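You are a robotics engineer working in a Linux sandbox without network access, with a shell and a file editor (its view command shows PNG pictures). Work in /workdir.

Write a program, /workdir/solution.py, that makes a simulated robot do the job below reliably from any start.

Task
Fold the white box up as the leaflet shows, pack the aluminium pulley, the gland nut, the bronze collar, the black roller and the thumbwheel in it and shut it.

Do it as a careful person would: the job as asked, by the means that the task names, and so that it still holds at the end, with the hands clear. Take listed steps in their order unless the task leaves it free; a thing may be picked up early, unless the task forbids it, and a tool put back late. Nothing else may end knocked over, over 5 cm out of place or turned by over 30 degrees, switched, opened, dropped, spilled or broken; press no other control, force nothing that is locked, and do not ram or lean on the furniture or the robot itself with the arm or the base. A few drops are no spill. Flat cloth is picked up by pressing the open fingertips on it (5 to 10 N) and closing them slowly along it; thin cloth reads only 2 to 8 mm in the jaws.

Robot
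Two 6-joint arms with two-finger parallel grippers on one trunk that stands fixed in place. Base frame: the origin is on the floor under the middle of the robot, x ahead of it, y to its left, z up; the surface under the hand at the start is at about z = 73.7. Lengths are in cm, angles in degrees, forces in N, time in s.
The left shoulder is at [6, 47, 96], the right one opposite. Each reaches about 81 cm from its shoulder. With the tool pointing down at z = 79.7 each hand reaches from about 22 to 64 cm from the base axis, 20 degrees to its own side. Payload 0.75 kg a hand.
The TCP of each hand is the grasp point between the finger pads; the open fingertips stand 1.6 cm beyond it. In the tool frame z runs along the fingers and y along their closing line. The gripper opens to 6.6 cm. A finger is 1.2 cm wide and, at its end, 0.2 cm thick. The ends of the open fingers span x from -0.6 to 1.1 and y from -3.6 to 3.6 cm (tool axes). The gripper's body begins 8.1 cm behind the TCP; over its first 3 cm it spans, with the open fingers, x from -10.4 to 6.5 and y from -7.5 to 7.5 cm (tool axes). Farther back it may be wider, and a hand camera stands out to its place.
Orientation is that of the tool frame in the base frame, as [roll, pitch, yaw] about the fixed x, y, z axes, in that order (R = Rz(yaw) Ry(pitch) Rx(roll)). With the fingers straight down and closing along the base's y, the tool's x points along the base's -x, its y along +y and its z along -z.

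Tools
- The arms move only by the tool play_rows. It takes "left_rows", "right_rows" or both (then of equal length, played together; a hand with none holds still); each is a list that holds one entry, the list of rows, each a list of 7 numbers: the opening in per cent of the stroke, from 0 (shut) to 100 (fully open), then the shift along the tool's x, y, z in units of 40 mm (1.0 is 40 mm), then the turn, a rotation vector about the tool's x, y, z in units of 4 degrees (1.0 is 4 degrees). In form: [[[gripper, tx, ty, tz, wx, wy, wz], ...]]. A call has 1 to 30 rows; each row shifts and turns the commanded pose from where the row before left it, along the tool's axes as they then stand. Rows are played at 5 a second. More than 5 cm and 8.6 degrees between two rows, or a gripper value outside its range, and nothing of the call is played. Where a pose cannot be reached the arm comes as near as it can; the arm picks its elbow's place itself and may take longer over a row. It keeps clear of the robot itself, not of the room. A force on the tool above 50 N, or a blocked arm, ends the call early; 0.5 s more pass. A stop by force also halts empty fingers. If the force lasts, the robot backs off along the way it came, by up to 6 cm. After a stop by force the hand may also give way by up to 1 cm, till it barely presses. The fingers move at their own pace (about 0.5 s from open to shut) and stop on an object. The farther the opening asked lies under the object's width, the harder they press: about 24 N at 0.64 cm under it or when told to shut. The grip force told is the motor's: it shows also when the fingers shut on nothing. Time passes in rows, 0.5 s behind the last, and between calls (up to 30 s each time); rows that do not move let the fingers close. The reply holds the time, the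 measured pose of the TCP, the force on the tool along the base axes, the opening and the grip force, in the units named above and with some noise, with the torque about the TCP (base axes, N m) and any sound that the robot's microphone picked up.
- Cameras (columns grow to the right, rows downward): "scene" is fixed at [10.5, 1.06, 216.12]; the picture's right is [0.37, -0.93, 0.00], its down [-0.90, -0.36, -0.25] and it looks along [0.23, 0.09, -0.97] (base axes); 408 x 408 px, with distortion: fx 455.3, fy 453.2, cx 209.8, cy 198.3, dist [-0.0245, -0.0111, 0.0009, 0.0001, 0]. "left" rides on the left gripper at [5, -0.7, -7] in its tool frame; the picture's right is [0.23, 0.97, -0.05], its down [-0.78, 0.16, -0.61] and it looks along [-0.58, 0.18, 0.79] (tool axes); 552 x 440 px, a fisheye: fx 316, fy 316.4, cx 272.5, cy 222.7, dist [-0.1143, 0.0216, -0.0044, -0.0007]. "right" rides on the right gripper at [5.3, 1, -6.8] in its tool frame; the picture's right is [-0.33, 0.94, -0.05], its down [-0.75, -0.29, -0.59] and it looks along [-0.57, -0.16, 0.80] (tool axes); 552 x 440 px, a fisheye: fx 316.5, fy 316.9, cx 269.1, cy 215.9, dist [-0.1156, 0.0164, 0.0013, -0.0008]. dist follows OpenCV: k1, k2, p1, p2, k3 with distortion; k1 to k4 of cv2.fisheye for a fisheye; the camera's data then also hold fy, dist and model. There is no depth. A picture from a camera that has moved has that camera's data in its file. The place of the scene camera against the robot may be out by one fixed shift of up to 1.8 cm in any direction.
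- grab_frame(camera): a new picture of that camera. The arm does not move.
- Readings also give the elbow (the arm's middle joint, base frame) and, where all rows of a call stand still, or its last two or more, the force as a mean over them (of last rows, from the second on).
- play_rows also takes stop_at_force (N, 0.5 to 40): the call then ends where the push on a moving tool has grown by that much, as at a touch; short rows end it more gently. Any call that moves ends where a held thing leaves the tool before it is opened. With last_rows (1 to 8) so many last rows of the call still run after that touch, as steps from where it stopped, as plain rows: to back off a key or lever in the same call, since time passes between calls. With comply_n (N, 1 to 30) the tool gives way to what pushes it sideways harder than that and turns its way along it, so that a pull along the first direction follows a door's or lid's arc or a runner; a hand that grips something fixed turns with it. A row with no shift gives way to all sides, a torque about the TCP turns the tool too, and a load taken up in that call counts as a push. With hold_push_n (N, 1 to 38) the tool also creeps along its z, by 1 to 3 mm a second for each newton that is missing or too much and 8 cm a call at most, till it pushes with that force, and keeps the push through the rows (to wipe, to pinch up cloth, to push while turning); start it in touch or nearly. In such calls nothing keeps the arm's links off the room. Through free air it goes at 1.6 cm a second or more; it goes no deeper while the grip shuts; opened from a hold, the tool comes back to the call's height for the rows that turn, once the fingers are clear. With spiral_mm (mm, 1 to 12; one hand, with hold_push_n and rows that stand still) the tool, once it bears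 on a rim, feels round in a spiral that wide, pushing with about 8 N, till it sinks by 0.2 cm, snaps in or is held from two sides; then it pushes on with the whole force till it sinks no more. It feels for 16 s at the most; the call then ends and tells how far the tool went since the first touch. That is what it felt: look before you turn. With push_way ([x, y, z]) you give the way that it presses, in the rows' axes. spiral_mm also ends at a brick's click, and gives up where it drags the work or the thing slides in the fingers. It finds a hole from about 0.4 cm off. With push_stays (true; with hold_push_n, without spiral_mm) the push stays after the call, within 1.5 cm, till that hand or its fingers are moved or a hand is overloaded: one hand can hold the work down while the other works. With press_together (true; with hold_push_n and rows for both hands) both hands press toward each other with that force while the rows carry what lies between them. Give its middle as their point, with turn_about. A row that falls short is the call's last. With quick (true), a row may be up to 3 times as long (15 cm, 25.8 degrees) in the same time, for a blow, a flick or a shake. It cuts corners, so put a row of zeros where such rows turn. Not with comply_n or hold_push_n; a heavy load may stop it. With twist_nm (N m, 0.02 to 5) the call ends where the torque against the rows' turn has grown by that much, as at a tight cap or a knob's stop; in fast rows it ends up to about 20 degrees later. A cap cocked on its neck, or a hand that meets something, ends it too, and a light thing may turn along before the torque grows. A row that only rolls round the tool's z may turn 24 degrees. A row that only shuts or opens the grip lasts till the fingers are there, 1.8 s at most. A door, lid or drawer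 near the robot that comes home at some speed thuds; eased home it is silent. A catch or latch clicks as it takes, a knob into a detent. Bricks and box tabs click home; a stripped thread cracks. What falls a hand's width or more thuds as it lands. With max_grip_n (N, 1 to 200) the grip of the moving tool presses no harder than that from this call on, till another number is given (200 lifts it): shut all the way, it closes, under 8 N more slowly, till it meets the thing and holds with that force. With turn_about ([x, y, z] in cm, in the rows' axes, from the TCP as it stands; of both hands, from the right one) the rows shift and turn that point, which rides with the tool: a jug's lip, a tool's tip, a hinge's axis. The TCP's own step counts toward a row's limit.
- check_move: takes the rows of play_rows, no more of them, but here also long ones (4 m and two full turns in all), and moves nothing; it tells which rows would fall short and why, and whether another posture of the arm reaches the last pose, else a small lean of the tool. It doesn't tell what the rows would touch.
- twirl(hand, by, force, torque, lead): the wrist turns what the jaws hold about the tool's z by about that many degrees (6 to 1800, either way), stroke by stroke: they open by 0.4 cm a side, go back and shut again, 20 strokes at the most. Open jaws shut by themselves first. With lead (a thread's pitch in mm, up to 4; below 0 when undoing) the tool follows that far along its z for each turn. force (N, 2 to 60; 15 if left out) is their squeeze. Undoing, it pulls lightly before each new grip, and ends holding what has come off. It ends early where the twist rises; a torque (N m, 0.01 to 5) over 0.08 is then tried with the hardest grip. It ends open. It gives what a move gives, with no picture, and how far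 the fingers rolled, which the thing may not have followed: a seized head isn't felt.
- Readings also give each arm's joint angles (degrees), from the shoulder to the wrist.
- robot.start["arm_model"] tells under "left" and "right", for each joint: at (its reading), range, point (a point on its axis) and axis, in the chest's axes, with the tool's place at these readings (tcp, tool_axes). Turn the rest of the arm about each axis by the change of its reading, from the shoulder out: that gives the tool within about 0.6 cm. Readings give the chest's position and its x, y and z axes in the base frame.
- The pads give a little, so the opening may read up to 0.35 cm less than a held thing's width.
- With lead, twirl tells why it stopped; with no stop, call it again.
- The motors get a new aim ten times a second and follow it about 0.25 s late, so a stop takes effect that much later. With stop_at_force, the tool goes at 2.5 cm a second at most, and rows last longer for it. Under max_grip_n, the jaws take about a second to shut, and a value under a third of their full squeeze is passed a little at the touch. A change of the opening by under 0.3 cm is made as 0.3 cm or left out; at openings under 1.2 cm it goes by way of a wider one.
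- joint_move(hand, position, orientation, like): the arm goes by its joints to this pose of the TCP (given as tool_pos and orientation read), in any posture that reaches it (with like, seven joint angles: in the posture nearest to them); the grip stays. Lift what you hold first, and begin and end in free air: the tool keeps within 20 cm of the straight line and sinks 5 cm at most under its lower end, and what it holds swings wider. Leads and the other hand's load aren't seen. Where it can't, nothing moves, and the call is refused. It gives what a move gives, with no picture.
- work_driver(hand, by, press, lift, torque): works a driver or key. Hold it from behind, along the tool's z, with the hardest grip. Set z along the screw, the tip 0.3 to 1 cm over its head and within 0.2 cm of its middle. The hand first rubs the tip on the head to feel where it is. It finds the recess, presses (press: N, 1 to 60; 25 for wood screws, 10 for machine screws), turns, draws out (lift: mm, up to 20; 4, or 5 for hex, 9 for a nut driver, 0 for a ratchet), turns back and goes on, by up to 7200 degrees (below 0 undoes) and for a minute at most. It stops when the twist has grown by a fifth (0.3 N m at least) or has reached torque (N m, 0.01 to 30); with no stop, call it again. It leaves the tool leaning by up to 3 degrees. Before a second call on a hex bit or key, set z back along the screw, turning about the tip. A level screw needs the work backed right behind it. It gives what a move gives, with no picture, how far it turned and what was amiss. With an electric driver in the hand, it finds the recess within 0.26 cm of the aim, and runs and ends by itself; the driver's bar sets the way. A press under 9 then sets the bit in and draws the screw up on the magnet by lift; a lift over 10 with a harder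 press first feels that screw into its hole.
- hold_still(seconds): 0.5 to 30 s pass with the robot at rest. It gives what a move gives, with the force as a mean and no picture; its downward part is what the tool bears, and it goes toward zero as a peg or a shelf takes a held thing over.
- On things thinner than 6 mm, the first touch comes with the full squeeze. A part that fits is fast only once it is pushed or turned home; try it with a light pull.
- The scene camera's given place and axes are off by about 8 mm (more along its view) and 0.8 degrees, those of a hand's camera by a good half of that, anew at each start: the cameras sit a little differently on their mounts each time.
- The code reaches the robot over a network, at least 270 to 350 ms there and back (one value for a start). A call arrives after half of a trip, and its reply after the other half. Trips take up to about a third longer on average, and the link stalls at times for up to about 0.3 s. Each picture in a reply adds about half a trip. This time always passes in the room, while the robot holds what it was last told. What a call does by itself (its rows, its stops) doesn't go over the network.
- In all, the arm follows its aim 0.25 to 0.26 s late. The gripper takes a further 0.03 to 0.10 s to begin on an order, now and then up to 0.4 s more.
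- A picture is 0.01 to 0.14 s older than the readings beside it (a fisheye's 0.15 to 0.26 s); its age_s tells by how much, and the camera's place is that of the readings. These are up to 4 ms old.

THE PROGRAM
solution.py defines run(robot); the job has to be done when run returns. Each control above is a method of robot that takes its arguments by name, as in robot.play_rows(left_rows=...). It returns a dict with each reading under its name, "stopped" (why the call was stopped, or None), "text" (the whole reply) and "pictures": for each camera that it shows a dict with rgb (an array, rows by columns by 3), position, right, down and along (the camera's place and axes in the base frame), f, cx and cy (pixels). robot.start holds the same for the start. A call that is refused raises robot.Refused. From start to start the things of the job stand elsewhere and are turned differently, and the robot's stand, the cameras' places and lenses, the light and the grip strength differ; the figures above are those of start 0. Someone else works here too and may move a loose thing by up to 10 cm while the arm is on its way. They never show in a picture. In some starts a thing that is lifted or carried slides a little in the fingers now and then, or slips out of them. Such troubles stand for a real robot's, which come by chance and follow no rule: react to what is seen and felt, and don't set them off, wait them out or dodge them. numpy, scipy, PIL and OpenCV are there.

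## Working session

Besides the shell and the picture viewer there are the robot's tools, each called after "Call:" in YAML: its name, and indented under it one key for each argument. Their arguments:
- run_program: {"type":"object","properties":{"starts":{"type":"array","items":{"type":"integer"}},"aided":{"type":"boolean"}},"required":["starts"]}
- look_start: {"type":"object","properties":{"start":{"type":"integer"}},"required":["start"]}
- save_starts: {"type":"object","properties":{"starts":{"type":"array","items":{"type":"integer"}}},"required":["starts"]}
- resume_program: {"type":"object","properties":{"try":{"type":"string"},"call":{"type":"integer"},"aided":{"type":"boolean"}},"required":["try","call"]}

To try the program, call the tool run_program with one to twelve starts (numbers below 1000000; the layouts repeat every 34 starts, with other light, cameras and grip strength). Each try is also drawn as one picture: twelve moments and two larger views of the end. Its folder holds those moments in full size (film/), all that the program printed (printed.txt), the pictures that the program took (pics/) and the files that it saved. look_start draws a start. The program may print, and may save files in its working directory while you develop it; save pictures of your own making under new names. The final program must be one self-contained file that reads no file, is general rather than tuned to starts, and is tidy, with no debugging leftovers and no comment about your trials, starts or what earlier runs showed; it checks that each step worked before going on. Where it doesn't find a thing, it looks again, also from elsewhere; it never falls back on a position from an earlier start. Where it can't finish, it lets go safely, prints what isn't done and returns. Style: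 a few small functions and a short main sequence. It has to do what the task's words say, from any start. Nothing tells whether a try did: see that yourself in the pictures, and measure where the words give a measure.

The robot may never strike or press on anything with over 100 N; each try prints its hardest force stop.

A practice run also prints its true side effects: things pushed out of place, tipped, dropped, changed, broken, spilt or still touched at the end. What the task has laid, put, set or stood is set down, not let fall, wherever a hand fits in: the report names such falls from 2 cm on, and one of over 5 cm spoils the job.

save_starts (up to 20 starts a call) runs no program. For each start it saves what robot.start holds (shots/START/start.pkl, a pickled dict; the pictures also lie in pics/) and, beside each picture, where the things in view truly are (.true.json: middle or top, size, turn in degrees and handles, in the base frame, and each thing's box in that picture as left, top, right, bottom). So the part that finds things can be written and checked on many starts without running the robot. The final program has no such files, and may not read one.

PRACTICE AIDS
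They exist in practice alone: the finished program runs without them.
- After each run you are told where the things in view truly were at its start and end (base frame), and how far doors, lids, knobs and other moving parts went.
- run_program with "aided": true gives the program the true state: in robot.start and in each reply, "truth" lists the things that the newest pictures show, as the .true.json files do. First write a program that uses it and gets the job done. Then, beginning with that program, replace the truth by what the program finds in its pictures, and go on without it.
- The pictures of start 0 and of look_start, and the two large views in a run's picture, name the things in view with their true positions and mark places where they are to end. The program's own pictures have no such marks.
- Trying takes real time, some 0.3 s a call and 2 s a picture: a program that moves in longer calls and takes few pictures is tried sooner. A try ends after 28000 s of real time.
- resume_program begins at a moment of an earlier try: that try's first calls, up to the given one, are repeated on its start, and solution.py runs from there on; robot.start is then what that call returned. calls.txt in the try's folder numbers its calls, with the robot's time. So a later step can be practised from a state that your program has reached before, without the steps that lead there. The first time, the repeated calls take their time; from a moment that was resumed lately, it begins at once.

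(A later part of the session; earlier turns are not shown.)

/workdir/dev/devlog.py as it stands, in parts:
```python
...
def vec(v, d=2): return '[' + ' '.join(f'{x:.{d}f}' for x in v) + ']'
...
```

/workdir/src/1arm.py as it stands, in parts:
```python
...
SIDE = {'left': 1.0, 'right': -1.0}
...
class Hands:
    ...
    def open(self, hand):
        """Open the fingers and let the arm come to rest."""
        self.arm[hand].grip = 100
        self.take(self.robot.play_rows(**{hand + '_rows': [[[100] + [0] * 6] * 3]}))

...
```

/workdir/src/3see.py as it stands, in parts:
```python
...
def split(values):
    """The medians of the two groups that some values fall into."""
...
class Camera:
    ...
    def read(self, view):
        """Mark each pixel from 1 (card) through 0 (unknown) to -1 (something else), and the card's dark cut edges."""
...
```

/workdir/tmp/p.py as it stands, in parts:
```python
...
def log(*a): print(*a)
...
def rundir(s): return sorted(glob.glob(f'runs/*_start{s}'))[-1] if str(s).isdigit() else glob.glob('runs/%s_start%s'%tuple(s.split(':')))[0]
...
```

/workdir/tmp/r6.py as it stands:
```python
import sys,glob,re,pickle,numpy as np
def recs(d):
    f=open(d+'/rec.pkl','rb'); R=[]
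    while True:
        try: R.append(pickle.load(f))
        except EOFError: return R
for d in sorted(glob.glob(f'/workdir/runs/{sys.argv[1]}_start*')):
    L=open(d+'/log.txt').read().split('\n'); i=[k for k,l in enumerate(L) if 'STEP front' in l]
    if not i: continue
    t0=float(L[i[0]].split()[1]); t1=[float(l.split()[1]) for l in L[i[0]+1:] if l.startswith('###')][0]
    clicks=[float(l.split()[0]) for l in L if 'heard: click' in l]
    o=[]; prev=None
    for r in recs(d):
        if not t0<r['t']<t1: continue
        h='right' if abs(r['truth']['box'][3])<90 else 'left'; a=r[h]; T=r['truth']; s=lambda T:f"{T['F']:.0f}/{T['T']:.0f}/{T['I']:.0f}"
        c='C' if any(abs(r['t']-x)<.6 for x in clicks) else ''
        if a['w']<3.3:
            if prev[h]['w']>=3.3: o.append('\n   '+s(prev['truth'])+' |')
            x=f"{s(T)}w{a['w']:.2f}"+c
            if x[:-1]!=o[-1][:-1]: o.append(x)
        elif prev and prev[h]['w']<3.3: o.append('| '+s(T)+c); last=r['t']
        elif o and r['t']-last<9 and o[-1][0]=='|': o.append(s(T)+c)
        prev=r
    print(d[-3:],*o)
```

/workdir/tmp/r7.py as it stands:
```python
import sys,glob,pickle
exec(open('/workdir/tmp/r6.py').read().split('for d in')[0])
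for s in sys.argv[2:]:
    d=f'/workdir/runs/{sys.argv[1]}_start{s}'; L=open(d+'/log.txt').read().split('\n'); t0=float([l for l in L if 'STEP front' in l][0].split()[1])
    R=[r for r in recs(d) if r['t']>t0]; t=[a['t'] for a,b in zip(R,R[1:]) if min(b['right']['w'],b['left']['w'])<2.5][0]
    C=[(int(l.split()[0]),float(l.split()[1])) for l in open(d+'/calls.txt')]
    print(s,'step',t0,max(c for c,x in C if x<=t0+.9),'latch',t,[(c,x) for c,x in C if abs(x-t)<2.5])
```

```bash
cd /workdir && cat src/6pack.py; cat mk.sh final.sh dry.sh mkx.py dev/y0.py dev/y4.py tmp/ed.py; cat sum.py lg.sh
```

```text
PACKING_TILT = 18
ATTEMPTS = 5


def grasp_pose(spot, heading, tilt, height=0.0):
    """Fingers on both sides of a part at a spot, leaning toward a heading."""
    way = X * cosd(heading) + Y * sind(heading)
    return dict(tip=spot + (height + 0.35 + 0.49 * abs(sind(tilt))) * Z + 0.8 * sind(tilt) * way, R=frame(leaning(way, tilt), -way))


def heading_of(way):
    return np.degrees(np.arctan2(way[1], way[0]))


def best_heading(job, hand, name, spot, tilt):
    """The heading at which the open hand has room round a part at a spot on the table, or None."""
    others = [(job.box.points(), 0.5)] + [([at + Z], PARTS[other][0] + 0.3) for other, at in job.parts.items() if other != name]

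    def room(heading):
        path = [grasp_pose(spot, heading, tilt, height) for height in (0, 4, 9)]
        return min(1.5, *job.room(hand, path), *[gap(balls(path), other) for other in others])
    heading = max(heading_of(outward(hand, spot)) + np.array(sorted(range(-90, 91, 15), key=abs)), key=room)
    return heading if room(heading) > 0.2 else None


def carry_path(job, source, target, tilt):
    """Up from one grasp (spot and heading), just over whatever of the box lies between, and down to another."""
    line, points = np.linspace(np.r_[source], np.r_[target], 16), job.box.points()
    tops = (points[:, 2] - np.maximum(cdist(line[:, :2], points[:, :2]) - 9, 0)).max(axis=1, initial=job.ground)
    return ([grasp_pose(*source, tilt)] + [grasp_pose(p[:3], p[3], tilt, top + 3 - p[2]) for p, top in zip(line, tops)]
            + [grasp_pose(*target, tilt, 1.5), grasp_pose(*target, tilt)])


def move_part(job, hand, name, path):
    """Carry a part along a path; if the hand is stopped on the way, it goes back with the part."""
    hands, arm = job.hands, job.hands.arm[hand]
    first, last = (to | dict(tip=to['tip'] + 9 * Z, grip=100) for to in (path[0], path[-1]))
    hands.run_path(hand, [first, path[0] | dict(grip=100, pause=0), path[0] | dict(grip=0, pause=0.8)])
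    try:
        if not -0.6 < arm.width - 2 * PARTS[name][0] < 1.3:
            raise Stuck(f'the {name} is not well between the fingers')
        hands.follow(hand, path[1:-1] + [path[-1] | dict(grip=0, pause=0.4)], step=2.5)
    except Stuck:
        if arm.width > 1:
            hands.run_path(hand, path[cdist([arm.pose()[0]], [to['tip'] for to in path[:-2]]).argmin()::-1])
            hands.open(hand)
        raise
    hands.move(hand, grip=min(100, (arm.width + 1.1) / 0.066), wait=4)
    hands.move(hand, tip=last['tip'])


def work_area(job, plans):
    """The ground that the box and the low parts of the hands will sweep in some plans, each with its folds."""
    box, points = job.box, []
    for plan, result in plans:
        place = best_place(job, box, plan, result)
        points += [box.moved(p).points() for p in np.linspace(box.place(), place, 3)]
        middles, radii = balls(sum(plan(box.moved(place)).values(), []))
        points.append(middles[middles[:, 2] - radii < job.ground + 3])
        box = box.moved(place, result)
    return Area(np.concatenate(points))


def set_aside(job, _, name, area):
    """Put a part down within easy reach and well clear of an area."""
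    spot = job.find_part(name)
    hand, spots = nearer_hand(spot), level(job.ground, GRID[::4, ::4]).reshape(-1, 3)
    apart = cdist(spots, [SHOULDER[hand] * [1, 1, 0.77]] + [at for other, at in job.parts.items() if other != name])
    spots = spots[(job.table.inside(spots) > 4.5) & (job.leaflet.gap(spots) > 7) & (apart.min(axis=1) > 7.5)
                  & (apart[:, 0] < 61) & (spots[:, 0] > 27)]
    spots = spots[np.argsort(np.maximum(area.inside(spots), -12) + 0.05 * np.linalg.norm(spots - spot, axis=1))]
    for tilt in (PACKING_TILT, 5, 30, -10, 42, -25):
        heading = best_heading(job, hand, name, spot, tilt)
        for target in spots[:40 * (heading is not None)]:
            end = best_heading(job, hand, name, target, tilt)
            if end is not None and min(job.room(hand, path := carry_path(job, (spot, heading), (target, end), tilt))) > 0.2:
                move_part(job, hand, name, path)
                job.parts[name] = target
                return job.hands.park(hand)
    raise Stuck(f'the {name} cannot be taken where it lies')


def make_room(job, attempt, plans):
    """Set parts aside and slide the box till the first of the plans can be carried out."""
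    if attempt:
        job.look(plans[0][1])
    for _ in range(4):
        area, margin = work_area(job, plans[:1]), 4.5 + 0.2 * np.ptp(job.box.points()[:, 2])
        in_way = [name for name, spot in job.parts.items() if name not in job.done and area.inside([spot]) > -margin]
        for name in in_way:
            persist(job, set_aside, name, work_area(job, plans))
        place = best_place(job, job.box, *plans[0])
        if np.all(place == job.box.place()):
            return
        slide_box(job, place)
        job.look()


def persist(job, action, *details):
    """Try action(job, attempt, ...) again, from parked hands, when it gets stuck."""
    for attempt in range(ATTEMPTS):
        try:
            return action(job, attempt, *details)
        except (Stuck, job.robot.Refused):
            log('   STUCK', sys.exc_info()[1])  # dev
            job.hands.retreat()
            if attempt == ATTEMPTS - 1:
                raise


def seat(box, hand, name):
    return box.at([*PARTS[name][3], HALF_CARD]), heading_of(box.axes() @ toward_box(box, hand))


def packing_paths(box):
    return {hand: [grasp_pose(*seat(box, hand, name), PACKING_TILT, height) for name in PARTS
                   for height in (0, 19 if hand == box.lid_hand else 10)] for hand in SIDE}


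def pack(job, attempt, name):
    if attempt:
        job.look()
    spot = job.find_part(name)
    if best_heading(job, nearer_hand(spot), name, spot, PACKING_TILT) is None:
        if job.box.holds(spot):
            return job.done.add(name)
        set_aside(job, attempt, name, Area(job.box.points()))
        spot = job.find_part(name)
    hand = nearer_hand(spot)
    heading = best_heading(job, hand, name, spot, PACKING_TILT)
    if heading is None:
        raise Stuck(f'the {name} cannot be taken where it lies')
    target = seat(job.box, hand, name)
    path = carry_path(job, (spot, heading), target, PACKING_TILT)
    move_part(job, hand, name, path)
    job.parts[name] = target[0]
    job.hands.play({hand: [path[-3]]})
    job.hands.park(hand)
    job.look()
    if not job.box.holds(target[0]):
        raise Stuck(f'the box has moved away from the {name}')
    job.done.add(name)


def plan_of(step):
    return functools.partial(step_paths, step), step.result


def fold(job, attempt, step, *later):
    """Do a step of the leaflet. It gets stuck unless the fingers feel the card come along."""
    hands, hand = job.hands, worker(step, job.box)
    make_room(job, attempt, [plan_of(s) for s in (step, *later)])
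    hands.run_path(OTHER[hand], step.hold(job.box, OTHER[hand]))
    job.glance(hand)
    hands.go(hand, step.path(job.box, step.name)[0])
    if step.work:
        step.work(job, step.name, attempt)
    else:
        hands.follow(hand, step.path(job.box, step.name))
    hands.park(hand)
    hands.let_go(OTHER[hand])
    job.box.fold |= step.result
    job.look(step.result if step is SHUT else ())
    if step is SHUT and sum(job.box.fold[name] for name in step.result) < 168:
        raise Stuck('the lid does not stay shut')
    job.done.add(step.name)


def run(robot):
    job, steps = Job(robot), FOLDS + [SHUT]
    try:
        persist(job, Job.survey)
        for i in range(len(FOLDS)):
            persist(job, fold, *steps[i:])
        persist(job, make_room, [(packing_paths, {}), plan_of(SHUT)])
        for name in PARTS:
            persist(job, pack, name)
        persist(job, fold, SHUT)
    except (Stuck, robot.Refused) as trouble:
        left = [name for name in (*(step.name for step in FOLDS), *PARTS, SHUT.name) if name not in job.done]
        print(f'Stopped because {trouble}. Not folded, packed or shut: {", ".join(left)}.')
#!/bin/bash
cd /workdir; cat src/[1-9]*.py dev/devlog.py dev/wrap.py "$@" > solution.py && python -c "import ast;ast.parse(open('solution.py').read())"
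#!/bin/bash
cd /workdir; cat src/[1-9]*.py | grep -v '# dev$' > solution.py && python -c "import ast;ast.parse(open('solution.py').read())"; grep -n 'DEV\|log(' solution.py | grep -v np.log; wc solution.py
#!/bin/bash
cd /workdir; for s in ${@:-1 7 9 10 13 14 17 23 29 30 31 33}; do echo $s; done | OMP_NUM_THREADS=1 xargs -P 4 -I{} sh -c 'python dev/dry.py {} > tmp/dry{}.txt 2>&1'
for s in ${@:-1 7 9 10 13 14 17 23 29 30 31 33}; do awk -v s=$s 'BEGIN{printf "%s", s} /STEP/{printf " %s%s%s:", substr($4,1,1), substr($5,1,1), substr($6,1,1)} /slide/{printf "s"; if($NF<1) printf "%s", $NF} / move /{printf "m"} /STUCK|CRASH|Error/{printf "(%s)", substr($0,9,50)} /END/{printf " %s", $2} END{print ""}' tmp/dry$s.txt; done
# mkx.py EXPERIMENT_FILE STARTS... : dev build that skips the survey by using saved calibrations
import sys,pickle,glob,base64,zlib,subprocess,numpy as np
D={}
for s in sys.argv[2:]:
    s,_,t=s.partition('@')
    for d in sorted(glob.glob(f'/workdir/runs/*_start{s}'))[::-1]:
        try: l=pickle.load(open(d+'/looks.pkl','rb'))
        except Exception: continue
        if l['kind']=='survey': break
    for c in l['camera'].values(): c['clear']=c['clear'].astype(np.uint8)
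    D[s]=dict(state=l['state'],camera=l['camera'],frames=l['frames'],things=l['things'])
blob=base64.b85encode(zlib.compress(pickle.dumps(D)))
open('/workdir/tmp/blob.py','w').write(f'''
import base64, zlib
SAVED = pickle.loads(zlib.decompress(base64.b85decode({blob!r})))
def revive(o):
    if isinstance(o, dict):
        d = {{k: revive(v) for k, v in o.items() if k != '__class__'}}
        if '__class__' in o: c = globals()[o['__class__']]; x = c.__new__(c); x.__dict__.update(d); return x
        return d
    return type(o)(revive(v) for v in o) if isinstance(o, (list, tuple)) else o
def restore(robot):
    job = Job(robot); truth(robot.grab_frame(camera='scene'))
    DEV['start'] = s = min(SAVED, key=lambda s: min(np.abs(np.subtract(t['centre'], DEV[n]['centre'])).sum() for n, t in SAVED[s]['things'].items() if n in DEV))
    l = revive(SAVED[s]); job.__dict__.update(l['state']); job.done = set(); DEV['frames'] = l['frames']
    for h, c in l['camera'].items():
        a = job.hands.arm[h]; a.offset, a.tilt, a.shift = c.arm.offset, c.arm.tilt, c.arm.shift; a.goal = a.pose(); c.arm = a; c.clear = c.clear.astype(np.float32)
    job.camera = l['camera']
    for step in FOLDS[:FIRST]: TRUTH.update({{true_names(job.box)[n]: a for n, a in step.result.items()}})
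    see(job)
    job.parts.update({{n: np.r_[mine(DEV[n]['centre'])[:2], job.ground] for n in PARTS if n in DEV}})
    DEV['H'] = job.hands; log('## 0 survey z', job.box.middle[2])
    return job
def see(job):
    truth(job.robot.grab_frame(camera='scene')); truth(job.robot.start); truth(job.robot.grab_frame(camera='left')); truth(job.robot.grab_frame(camera='right'))
    DEV['box'] = job.box = job.box.moved(mine(TRUTH['box'], TRUTH['box'][3]), {{n: TRUTH.get(k, 0) * (abs(TRUTH.get(k, 0)) > 1.5) for n, k in true_names(job.box).items()}})
def run(robot):
    try: experiment(restore(robot))
    except Exception: log('## CRASH', traceback.format_exc()); print(traceback.format_exc()[-600:])
    log('###', clock(), 'END')
''')
subprocess.run(['/workdir/mk.sh','dev/cheat.py','tmp/blob.py',sys.argv[1]])
def note(job, hand, label, *keys):
    a, b = job.hands.arm[hand], job.box; p, R = a.pose(); A = b.axes()
    o = job.hands.arm[OTHER[hand]]
    log('@', label, 'at', vec(b.local(p)), 'e', vec((p - a.goal[0]) @ A), 'push', vec(a.push @ A, 0), 'F', vec(a.force @ A, 0), f'w{a.width:.1f}', 'h', vec(b.local(o.pose()[0])[:2], 1), *[f'{k}={TRUTH[k]:.0f}' for k in keys])
def press(job, hand, push):
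    arm = job.hands.arm[hand]; arm.goal, arm.aim = arm.pose(), arm.q
    against_holder(job, hand, [dict(push=job.box.axes() @ push)])
def experiment(job):
    steps = FOLDS + [SHUT]
    for i in range(FIRST, len(FOLDS)):
        persist(job, fold, *steps[i:])
        if i == LAST_STEP: return
    if FIRST < 12:
        persist(job, make_room, [(packing_paths, {}), plan_of(SHUT)])
        for name in PARTS:
            persist(job, pack, name)
    job.done |= set(PARTS)
    persist(job, fold, SHUT)
ATTEMPTS = 2
FIRST, LAST_STEP = 7, 99
import re
def sub(f,a,b):
    s=open('/workdir/'+f).read(); assert s.count(a)==1,(f,s.count(a),a[:60]); open('/workdir/'+f,'w').write(s.replace(a,b))
def redef(f,name,new):
    s=open('/workdir/'+f).read(); m=re.search(r'^( *)(def|class) '+name+r'\b.*?\n(?=\n*(?:\Z|(?!\1 ) *\S))',s,re.M|re.S); assert m,name
    open('/workdir/'+f,'w').write(s[:m.start()]+(new.strip('\n')+'\n' if new else '')+(s[m.end():] if new else s[m.end():].lstrip('\n')))
import sys,glob,re,collections
for d in sorted(glob.glob(f'/workdir/runs/{sys.argv[1]}_start*'),key=lambda d:int(re.findall(r'start(\d+)',d)[0])):
    o=[]
    for l in open(d+'/log.txt'):
        w=l.split()
        if 'STEP' in l: o.append(' '+''.join(x[0] for x in w[3:])+':')
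        elif 'STUCK' in l: o.append('('+re.sub(r'stopped in row \d+ |\(the readings.*?\)|; the comm.*|the force on the tool passed its limit at|the arm was |the |hand|[()]','',l[9:].strip())[:44].replace('  ',' ')+')')
        elif l.startswith('## '): o.append({'slide':'s','glance':'F','move':'m','CRASH':'CRASH'}.get(w[2] if w[1]!='CRASH' else 'CRASH',''))
    print(re.findall(r'start(\d+)',d)[0],''.join(o))
#!/bin/bash
# lg.sh RUN:START FROM_PATTERN [N] : log lines from a pattern on ; with N=0 only the ## lines
f=/workdir/runs/${1%:*}_start${1#*:}/log.txt
if [ "${3:-0}" = 0 ]; then awk -v p="$2" '$0~p{o=1} o&&/^##|STUCK|click|thud|Error/' $f | sed 's/ cpu[0-9.]*//; s/.*heard: \([a-z, ]*\) heard.*/  \1/; s/^#* //' | cut -c1-130; else awk -v p="$2" '$0~p{o=1} o' $f | grep -v '^[0-9]* *$' | sed 's/ box=([^)]*)//; s/ *$//' | head -$3 | cut -c1-150; fi
```

```bash
cd /workdir; cat dev/wrap.py; cat tmp/r9.py
```

```text
import sys, time, traceback
def clock(): return f"{DEV['H'].reply['time_s']:.0f}" if 'H' in DEV else '0'
def true_names(box):
    a, b = ('near', 'far') if box.way > 0 else ('far', 'near')
    return {n.replace('lid wing', 'wing').replace('lid flap', 'flap').replace('left', a).replace('right', b): k for n, k in SHORT.items()}
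def mine(p, yaw=0):
    t, m = DEV['frames']; d = m[2] - np.radians(t[3])
    return np.r_[m[:2] + turn(Z, d)[:2, :2] @ (np.array(p[:2]) - t[:2]), np.radians(yaw) + d]
def compare(job):
    b = DEV['box'] = job.box; o = 'box' + vec(b.place() * [1, 1, 57.3], 1)
    if 'frames' in DEV:
        e = b.place() - mine(TRUTH['box'], TRUTH['box'][3]); e[2] = (np.degrees(e[2]) + 180) % 360 - 180
        o += ' err' + vec(e, 1)
    return o + ' ' + ' '.join(f"{k}={b.fold[n]:.0f}" + (f"/{TRUTH[k]:.0f}" if k in TRUTH else '') for n, k in true_names(b).items()
                              if abs(b.fold[n] - TRUTH.get(k, b.fold[n])) > 7 or n in DEV.get('panels', ()) or n in ('back wall', 'lid') and b.fold[n])
def wrap(owner, name, before=None, after=None):
    f = owner[name] if isinstance(owner, dict) else getattr(owner, name)
    def g(*a, **k):
        if before: before(*a, **k)
        t = time.process_time(); r = f(*a, **k); DEV['cpu'] = f'cpu{time.process_time() - t:.1f}'
        if after: after(r, *a, **k)
        return r
    if isinstance(owner, dict): owner[name] = g
    else: setattr(owner, name, g)
def dev_picture(self, hand):
    r = self.robot.grab_frame(camera=hand); truth(r); DEV['pic'] = DEV.get('pic', 0) + 1
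    DEV.setdefault('pics', []).append((hand, r['pictures'][hand]))
    return r['pictures'][hand]
Job.picture = dev_picture
def save(kind, job, **more):
    if DEV.get('dry'): return
    state = {k: v for k, v in job.__dict__.items() if k not in ('robot', 'hands', 'camera')}
    pics = [(h, dict(p, rgb=cv2.imencode('.png', p['rgb'])[1])) for h, p in DEV.pop('pics', [])]
    with open('looks.pkl', 'ab') as f:
        pickle.dump(plain(dict(kind=kind, t=clock(), state=state, pics=pics, truth=dict(TRUTH), things={n: DEV[n] for n in PARTS if n in DEV}, frames=DEV.get('frames'), **more)), f)
def plain(o):
    if isinstance(o, dict): return {k: plain(v) for k, v in o.items()}
    if isinstance(o, (list, tuple)): return type(o)(plain(v) for v in o)
    if type(o).__name__ in ('Box', 'Leaflet', 'Area', 'Camera', 'Arm', 'View'): return {'__class__': type(o).__name__, **plain({k: v for k, v in o.__dict__.items() if not (type(o).__name__ == 'View' and np.ndim(v) > 1 and len(v) > 9)})}
    return o
def after_survey(r, job, *a):
    if 'box' in TRUTH:
        truth(job.robot.grab_frame(camera='scene')); DEV['frames'] = TRUTH['box'], job.box.place()
    log('##', clock(), 'survey', compare(job), TRUTH.get('box'), f'z {job.box.middle[2]:.2f} rms {np.median(np.abs(DEV.get("miss", [[0]])[0])):.2f}', 'leaf', vec(job.leaflet.foot, 0), DEV['cpu'], *[part(job, n) for n in job.parts])
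    save('survey', job, camera=job.camera)
def part(job, n):
    return n.split()[-1] + vec(job.parts[n][:2], 0) + ('e' + vec(job.parts[n][:2] - mine(DEV[n]['centre'])[:2], 1) if 'frames' in DEV and n in DEV else '')
def before_look(job, *a, **k): DEV['before'] = job.box.moved(job.box.place()); DEV['quiet'] = 1
def after_look(kind):
    def f(r, job, *a, **k):
        DEV['quiet'] = DEV.get('dry'); log('##', clock(), kind, f"p{DEV.get('pic')}", compare(job), DEV['cpu'], DEV.pop('note', '')); save(kind, job, before=DEV['before'], args=a)
    return f
def after_part(r, job, n, *a):
    log('##', clock(), 'part', part(job, n) if n in job.parts else n, DEV['cpu'], DEV.pop('note', '')); save('part', job, name=n)
def before_step(job, attempt, step, *a):
    DEV['panels'] = [n for n in step.result if 'ear' not in n or 'ear' in step.name]
    if not attempt: log('###', clock(), 'STEP', step.name)
G = globals()
wrap(Job, 'survey', lambda job, *a: DEV.update(quiet=1), after_survey)
wrap(Job, 'look', before_look, after_look('look'))
wrap(Job, 'glance', before_look, after_look('glance'))
wrap(Job, 'find_part', None, after_part)
wrap(G, 'fold', before_step)
wrap(G, 'pack', lambda job, attempt, name: attempt or log('###', clock(), 'STEP', name.split()[-1].upper()))
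wrap(G, 'slide_box', lambda job, place: log('##', clock(), 'slide', vec(place * [1, 1, 57.3], 1), f"room {DEV['room'].min():.1f}"))
wrap(G, 'move_part', lambda job, hand, name, path: log('##', clock(), 'move', name, hand, vec(path[0]['tip'], 0), vec(path[-1]['tip'], 0), f"tilt {np.degrees(np.arccos(-path[0]['R'][2, 2])):.0f}"))
real_run = run
def run(robot):
    truth(robot.start)
    try: real_run(robot)
    except Exception: log('## CRASH', traceback.format_exc()); print(traceback.format_exc()[-600:])
    log('###', clock(), 'END')
# r9.py RUN:START t0 t1 KEYS : both hands in the TRUE box frame
exec(open('/workdir/tmp/p.py').read()); exec(open('/workdir/tmp/r6.py').read().split('for d in')[0])
def frame_of(d):
    for g in [d]+sorted(glob.glob('runs/*_'+d.split('_')[-1]))[::-1]:
        l=pickle.load(open(g+'/looks.pkl','rb'))
        if l['kind']=='survey' and g<=d: return revive(l['state']['box']),l['frames'][0]
def truebox(b0,t0,t):
    d=b0.yaw-np.radians(t0[3]); p=b0.middle+turn(Z,d)@(np.array(t[:3])-t0[:3]); return b0.moved([*p[:2],b0.yaw+np.radians((t[3]-t0[3]+180)%360-180)])
if __name__=='__main__' and sys.argv[0].endswith('r9.py'):
  d=rundir(sys.argv[1]); b0,t0=frame_of(d); first=None
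  for r in recs(d):
    if not float(sys.argv[2])<=r['t']<=float(sys.argv[3]): continue
    b=truebox(b0,t0,r['truth']['box']); first=first or b; A=b.axes(); o=[]
    for h in (b.front_hand,b.lid_hand):
        a=r[h]; o+=[h[0]+vec(b.local(a['pose'][0]),1),'P'+vec(a['push']@A,0)]+['e'+vec((a['pose'][0]-a['goal'][0])@A,1),'F'+vec(a['F']@A,0)]*(h==b.front_hand)
    print(f"{r['t']:.0f}",*o,'b'+vec(first.local(b.middle)[:2],1),'/'.join(f"{r['truth'][k]:.0f}" for k in sys.argv[4:]))
```

```bash
cd /workdir && cat dev/devlog.py | cut -c1-220; ./lg.sh 054:111 'STEP front wall' | head -8
```

```text
import pickle
np.set_printoptions(precision=2, suppress=True, linewidth=220)
SHORT = {'left side': 'Ls', 'right side': 'Rs', 'left front ear': 'Lfe', 'right front ear': 'Rfe', 'left back ear': 'Lbe', 'right back ear': 'Rbe', 'front wall': 'F', 'wall top': 'T', 'inner wall': 'I', 'back wall': 'B',
TRUTH = {}
NCALL = [0]
def log(*a):
    with open('log.txt', 'a') as f: print(*a, file=f)
DEV = {}
PIV = {'Ls': (-10.15, 0), 'Rs': (10.15, 0), 'F': (0, -8.15), 'B': (0, 8.15)}
def truth(reply):
    P, yaws, b = [], [], None
    for t in reply.get('truth') or []:
        n = t['name']
        if n == 'white box': b = t; P.append((0, 0, *t['centre'][:2])); yaws.append(t['yaw'])
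        elif n[10:] in SHORT:
            k = SHORT[n[10:]]; TRUTH[k] = t['now']
            if k in PIV: P.append((*PIV[k], *t['pivot'][:2]))
            if k == 'Lid' and abs(TRUTH.get('B', 0)) < 2: P.append((0, 13.26, *t['pivot'][:2]))
            if k == 'Fl' and abs(TRUTH.get('B', 0)) + abs(TRUTH.get('Lid', 0)) < 2: P.append((0, 28.58, *t['pivot'][:2]))
        elif 'white' not in n: DEV[n] = t
    if b:
        P = np.array(P); u = (P[:, 0] + 1j * P[:, 1]) * np.exp(1j * np.radians(b['yaw'])); v = P[:, 2] + 1j * P[:, 3]
        d = np.angle(np.sum(np.conj(u - u.mean()) * (v - v.mean())) + 33); c = v.mean() - u.mean() * np.exp(1j * d)
        TRUTH['box'] = (round(float(c.real), 1), round(float(c.imag), 1), b['centre'][2], round(float(b['yaw'] + np.degrees(d)), 1), b['tilt'])
    return ' '.join(f'{k}={v}' if k == 'box' else f'{k}={round(v)}' for k, v in TRUTH.items() )
LAST = ['']
ORIGIN = np.zeros(3)
def vec(v, d=2): return '[' + ' '.join(f'{x:.{d}f}' for x in v) + ']'
def dev_reply(H, r):
    DEV['H'] = H
    extra = [l[:130] for l in r['text'].split('\n') if not l.startswith(('left_', 'right_', 'chest', 'time_s', 'left joints', 'right joints'))]
    extra += [f'{k}={r[k]}' for k in r if k not in ('text','truth','stopped','pictures','time_s','arm_model') and not k.startswith(('left', 'right', 'chest'))]
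    extra = [e for e in extra if e.strip() and 'stops so far' not in e]
    t = truth(r); parts = []
    for h, a in H.arm.items():
        p = a.pose()[0]
        if np.linalg.norm(p - getattr(a, 'shown', 0)) > 0.15:
            parts.append(f"{h[0]}{vec((p-DEV['box'].middle)@DEV['box'].axes() if 'box' in DEV else p,1)} e{vec(p-a.goal[0])} F{vec(a.force,0)} w{a.width:.1f}"); a.shown = p; a.shown_goal = a.goal
    if not DEV.get('quiet') or extra or r['stopped']: log(f"{r['time_s']:.0f}", *parts, ' '.join(w for w in t.replace(', ', ',').split() if w not in LAST[0].replace(', ', ',').split()), r['stopped'] or '', *extra); LAST[
    with open('rec.pkl', 'ab') as f:
        pickle.dump(dict(t=r['time_s'], truth=dict(TRUTH), **{h: dict(q=a.q, cmd=a.command, aim=a.aim, lean=a.lean.copy(), push=a.push, pose=a.pose(), goal=a.goal, F=a.force, M=r[h + '_wrist_torque'], w=a.width, gf=r[h +
652 STEP front wall
661 glance p57 box[36.1 -4.5 13.4] err[0.2 -0.0 0.2] F=0/0 T=0/-0 I=0/0 
  STUCK stopped in row 7 (right hand): the force on the tool passed its limit at 50 N (the readings are from after the stop); the 
735 look p59 box[36.2 -4.4 13.8] err[-0.2 -0.0 -0.6] Ls=90/74 Rs=90/76 F=66/56 T=-38/18 I=67/26 
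747 glance p60 box[36.4 -4.5 14.2] err[-0.1 -0.0 -0.2] Ls=90/74 Rs=90/76 F=66/55 T=-38/18 I=67/26 
  STUCK stopped in row 3 (right hand): the force on the tool passed its limit at 50 N (the readings are from after the stop); the 
798 look p62 box[37.4 -4.2 16.2] err[0.3 -0.1 0.4] F=62/56 T=-13/26 I=60/26 
810 glance p63 box[37.4 -4.3 16.0] err[0.2 -0.2 0.3] F=62/55 T=-13/26 I=60/26 
```

```bash
cd /workdir && python tmp/r9.py 054:111 675 725 F T I Lfe Rfe Ls Rs | sed 's/ l\[[^]]*\] P\[[^]]*\]//' ; echo; python tmp/r7.py 054 108; ./lg.sh 054:108 'STEP front wall' | head -3
```

```text
676 r[0.1 -15.1 2.1] P[0 0 0] e[0.0 -0.0 -0.1] F[-8 -1 4] b[0.0 0.0] 1/1/24/86/85/88/87
677 r[0.3 -13.7 5.2] P[-0 1 4] e[0.2 0.1 0.3] F[-0 -1 -8] b[0.0 0.0] 9/6/33/86/85/88/87
679 r[0.3 -12.2 6.9] P[-0 1 1] e[0.2 -0.4 -0.0] F[-1 -4 -7] b[0.0 0.0] 18/10/42/86/85/88/87
681 r[0.3 -9.8 8.6] P[-0 3 2] e[0.2 -0.2 0.3] F[-1 -4 -4] b[0.0 0.0] 34/13/51/86/85/88/87
682 r[0.3 -7.2 9.8] P[-0 3 1] e[0.2 0.1 0.6] F[-8 -6 3] b[0.0 0.0] 56/12/49/86/85/87/87
684 r[0.3 -5.4 9.9] P[-0 3 0] e[0.2 0.2 0.4] F[-9 -6 6] b[0.0 0.0] 68/13/52/87/87/87/87
687 r[0.1 -14.6 13.6] P[0 0 0] e[0.0 -0.0 -0.0] F[-2 -0 -6] b[0.0 0.0] 32/2/26/87/87/87/86
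690 r[0.2 -15.7 1.4] P[0 0 0] e[0.1 -0.0 0.1] F[-8 -2 4] b[0.0 0.0] 35/3/27/86/85/87/86
694 r[0.1 -9.3 5.5] P[-0 5 -1] e[-0.0 0.4 0.1] F[-8 -6 4] b[-0.0 -0.1] 90/4/28/90/90/86/86
695 r[0.1 -8.9 5.3] P[-0 7 -5] e[-0.0 0.2 0.0] F[-12 -10 8] b[-0.0 -0.1] 91/11/38/93/92/86/86
696 r[0.1 -8.9 5.2] P[-0 5 -6] e[-0.0 0.1 0.1] F[-6 -9 11] b[0.0 0.0] 91/13/41/107/102/86/86
697 r[0.1 -8.7 5.1] P[-0 7 -9] e[0.0 0.1 0.1] F[-6 -10 13] b[0.0 0.0] 92/16/45/115/107/86/86
698 r[0.1 -8.6 5.0] P[-0 8 -13] e[0.0 0.1 0.2] F[-7 -11 15] b[0.0 0.0] 93/18/47/117/125/83/86
700 r[0.1 -8.1 4.9] P[-0 7 -17] e[0.0 0.5 0.2] F[-3 -6 14] b[0.0 0.0] 97/18/47/124/138/83/78
701 r[0.2 -8.0 4.8] P[0 -0 -18] e[0.1 0.5 0.3] F[-5 -1 18] b[0.0 0.0] 98/20/49/126/139/83/77
702 r[0.2 -8.0 4.8] P[0 -3 -22] e[0.1 0.5 0.4] F[-7 2 23] b[0.0 0.0] 98/22/50/122/133/83/76
703 r[0.2 -8.0 4.7] P[0 -4 -25] e[0.1 0.5 0.4] F[-7 2 23] b[0.0 0.0] 98/22/50/122/131/83/76
704 r[0.2 -8.1 4.7] P[0 -4 -29] e[0.1 0.4 0.4] F[-5 4 27] b[0.0 0.0] 97/22/50/122/130/83/75
706 r[0.2 -8.1 4.7] P[0 -5 -30] e[0.1 0.4 0.4] F[-3 4 27] b[0.0 0.0] 97/23/50/122/129/83/75
707 r[0.2 -8.1 4.7] P[0 -5 -30] e[0.1 0.4 0.4] F[-2 4 26] b[0.0 0.0] 97/23/50/122/128/83/75
708 r[0.2 -8.1 4.7] P[0 -5 -30] e[0.1 0.4 0.4] F[-2 4 25] b[0.0 0.0] 97/23/50/122/127/83/75
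709 r[0.2 -8.1 4.7] P[0 -5 -30] e[0.1 0.4 0.4] F[-1 4 26] b[0.0 0.0] 97/24/50/122/127/72/75
710 r[0.2 -8.1 4.7] P[0 -5 -30] e[0.1 0.4 0.4] F[-4 4 26] b[0.0 0.0] 97/24/50/122/126/73/75
711 r[0.2 -8.1 4.7] P[0 -5 -30] e[0.1 0.4 0.4] F[1 5 28] b[0.0 0.0] 97/24/50/122/126/73/75
714 r[0.1 -8.0 5.5] P[-0 -4 -10] e[0.7 -0.0 2.6] F[5 1 4] b[0.5 0.1] 97/36/36/126/132/75/75
715 r[-1.4 -9.6 14.8] P[0 0 0] e[0.2 0.4 -0.2] F[11 5 -2] b[0.5 0.1] 56/18/26/86/132/74/76
717 r[-17.8 -36.1 30.8] P[0 0 0] e[0.4 0.1 0.2] F[6 1 4] b[0.5 0.1] 56/18/26/86/85/74/76
719 r[-17.7 -36.2 30.8] P[0 0 0] e[0.4 0.1 0.2] F[8 0 4] b[0.5 0.2] 56/18/26/86/85/74/76
721 r[-17.6 -36.2 30.8] P[0 0 0] e[0.4 0.1 0.2] F[6 1 4] b[0.4 0.1] 56/18/26/86/85/74/76
724 r[-17.7 -36.3 30.8] P[0 0 0] e[0.4 0.1 0.2] F[6 1 3] b[0.5 0.2] 56/18/26/86/85/74/76

108 step 668.0 326 latch 731.9 [(361, 729.7), (362, 730.8), (363, 731.9)]
668 STEP front wall
678 glance p57 box[36.2 -2.3 2.3] err[0.0 -0.0 0.3] F=0/0 T=0/0 I=0/0 
  STUCK the tabs of the inner wall have not clicked home
```

```bash
cd /workdir && cat > tmp/r10.py <<'E'
exec(open('/workdir/tmp/p.py').read()); exec(open('/workdir/tmp/r6.py').read().split('for d in')[0])
import re
for d in sorted(glob.glob(f'runs/{sys.argv[1]}_start*')):
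    T={l.split('STEP')[1].strip():float(l.split()[1]) for l in open(d+'/log.txt') if 'STEP' in l}
    R=list(recs(d)); o=[]
    for k in ('Ls','Rs'):
        v=np.array([(r['t'],r['truth'].get(k,0)) for r in R]); m=v[:,1].max(); hi=v[v[:,1]>m-6,0]
        at=lambda n: v[v[:,0]<=T.get(n,0)+0.1,1][-1] if n in T else -1
        o.append(f"{k} max {m:.0f} for {np.ptp(hi):.1f} rest {at('near front ear'):.0f} -> {at('front wall'):.0f}")
    f=[r['truth'] for r in R if T.get('front wall',1e9)<r['t']<T.get('back wall',1e9)]
    print(d[-3:],*o,'Fmax %.0f ears %.0f'%(max(t['F'] for t in f),max(max(t['Lfe'],t['Rfe']) for t in f)) if f else '')
E
python tmp/r10.py 054
```

```text
100 Ls max 160 for 2.3 rest 83 -> 90 Rs max 148 for 2.0 rest 85 -> 86 Fmax 1 ears 85
101 Ls max 160 for 0.0 rest 87 -> 88 Rs max 161 for 0.0 rest 89 -> 87 Fmax 91 ears 108
102 Ls max 160 for 2.1 rest 90 -> 90 Rs max 160 for 0.0 rest 88 -> 88 Fmax 91 ears 106
103 Ls max 160 for 0.0 rest 87 -> 87 Rs max 160 for 0.0 rest 89 -> 88 Fmax 91 ears 110
104 Ls max 161 for 0.0 rest 88 -> 88 Rs max 160 for 0.0 rest 90 -> 87 Fmax 91 ears 92
105 Ls max 160 for 0.0 rest 86 -> 87 Rs max 160 for 0.0 rest 90 -> 88 Fmax 91 ears 109
106 Ls max 160 for 0.0 rest 86 -> 87 Rs max 160 for 0.0 rest 89 -> 88 Fmax 91 ears 98
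107 Ls max 160 for 0.0 rest 86 -> 87 Rs max 157 for 0.0 rest 89 -> 88 Fmax 91 ears 100
108 Ls max 161 for 3.5 rest 94 -> 90 Rs max 160 for 0.0 rest 89 -> 87 Fmax 91 ears 103
109 Ls max 161 for 0.0 rest 87 -> 88 Rs max 160 for 0.0 rest 88 -> 88 Fmax 92 ears 108
110 Ls max 0 for 299.4 rest -1 -> -1 Rs max 2 for 299.4 rest -1 -> -1 
111 Ls max 161 for 1.4 rest 87 -> 88 Rs max 160 for 0.0 rest 86 -> 87 Fmax 98 ears 139
```

```bash
cd /workdir && cat > tmp/r11.py <<'E'
exec(open('/workdir/tmp/p.py').read()); exec(open('/workdir/tmp/r6.py').read().split('for d in')[0])
for d in sorted(glob.glob(f'runs/{sys.argv[1]}_start*')):
    R=list(recs(d)); o=[]
    for lab,sel in (('holder',lambda a:a['push'][2]<-29.5),('other',lambda a:a['push'][2]>=-29.5)):
        v=np.array([(np.linalg.norm(r[h]['F']),r['t']) for r in R for h in SIDE if sel(r[h])]); o.append(f"{lab} max {v[:,0].max():.0f}@{v[v[:,0].argmax(),1]:.0f} p90 {np.percentile(v[:,0],90):.0f}")
    print(d[-3:],*o)
E
python tmp/r11.py 054; grep -n 'N (the' runs/054_start101/log.txt | cut -c1-250; grep -i -n 'stop' runs/054_start101/calls.txt | head -3 | cut -c1-200; ./lg.sh 054:100 'STEP front wall' | head -3
```

```text
100 holder max 32@419 p90 27 other max 27@419 p90 16
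101 holder max 35@627 p90 29 other max 30@676 p90 17
102 holder max 39@154 p90 32 other max 30@684 p90 16
103 holder max 34@582 p90 29 other max 32@701 p90 17
104 holder max 34@644 p90 28 other max 30@190 p90 16
105 holder max 33@608 p90 27 other max 30@796 p90 17
106 holder max 42@585 p90 31 other max 31@289 p90 16
107 holder max 38@670 p90 30 other max 30@380 p90 14
108 holder max 35@280 p90 30 other max 35@383 p90 16
109 holder max 35@182 p90 29 other max 31@282 p90 16
110 holder max 32@250 p90 29 other max 22@207 p90 13
111 holder max 34@669 p90 28 other max 48@776 p90 17
2:75 l[14.8 14.8 83.5] e[-10.97 11.22 -2.64] F[14 -22 -11] w6.1 F=0 T=0 I=0 Lfe=0 Rfe=0 Ls=0 Rs=0 B=0 Lbe=0 box=(36.2,-4.0,73.9,-14.2,0) Lw=0 Lid=0 Fl=0 Rbe=0 Rw=0 stopped (left hand): the force on the tool passed its limit at 61 N (the readings are 
709 STEP front wall
719 glance p60 box[36.6 2.0 -14.1] err[0.1 -0.1 0.2] F=0/0 T=0/0 I=0/1 
  STUCK the front wall has not come up
```

```bash
cd /workdir && sed -n 2p runs/054_start101/log.txt | cut -c170-700; awk '$2+0>62 && $2+0<80' runs/054_start101/calls.txt | cut -c1-220 | head -12; cat > tmp/r12.py <<'E'
exec(open('/workdir/tmp/p.py').read()); exec(open('/workdir/tmp/r6.py').read().split('for d in')[0])
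d=rundir(sys.argv[1])
for r in recs(d):
    if float(sys.argv[2])<=r['t']<=float(sys.argv[3]): a=r[sys.argv[4]]; print(f"{r['t']:.1f}",vec(a['pose'][0],1),vec(np.degrees(a['q']),0),'aim',vec(np.degrees(a['aim']),0),vec(a['goal'][0],0))
E
python tmp/r12.py 054:101 62 82 left; grep -n 'STAND_' src/3see.py
```

```text
 (left hand): the force on the tool passed its limit at 61 N (the readings are from after the stop) (hand on the robot's body); the commanded pose is now the measured one stopped (left hand): the force on the tool passed its limit at 61 N (the readings are from after the stop) (hand on the robot's bo stopped (left hand)=the force on the tool passed its limit at 61 N (the readings are from after the stop) (hand on the robot's body); the commanded pose is now the measured one
45 64.6 s joint_move
46 66.0 s play_rows
47 66.4 s grab_frame
48 69.7 s joint_move
49 71.2 s play_rows
50 71.6 s grab_frame
51 75.3 s joint_move
52 77.0 s play_rows
53 77.4 s grab_frame
64.6 [34.0 0.6 92.9] [50 30 72 24 68 48] aim [49 31 71 24 68 48] [34 1 92]
66.0 [34.0 0.5 92.9] [50 30 71 24 68 47] aim [49 31 71 24 68 48] [34 1 92]
69.7 [35.4 24.1 85.1] [23 3 148 126 27 128] aim [23 3 149 126 27 128] [35 24 85]
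71.2 [35.4 24.1 85.1] [23 3 148 126 27 128] aim [23 3 149 126 27 128] [35 24 85]
75.3 [14.8 14.8 83.5] [77 16 112 -3 64 134] aim [82 26 101 -49 57 143] [26 4 86]
77.0 [14.6 15.0 83.5] [76 16 112 -2 64 133] aim [82 26 101 -49 57 143] [26 4 86]
80.2 [28.3 43.8 104.2] [6 -25 115 3 89 8] aim [5 -26 116 3 89 7] [28 44 104]
4:STAND_EDGE, STAND_TOP = 17.8, 84
5:STAND = rim([(x, y, STAND_TOP - 1) for y, x in mirrored([(65, -30), (65, STAND_EDGE + 0.5)])])
```

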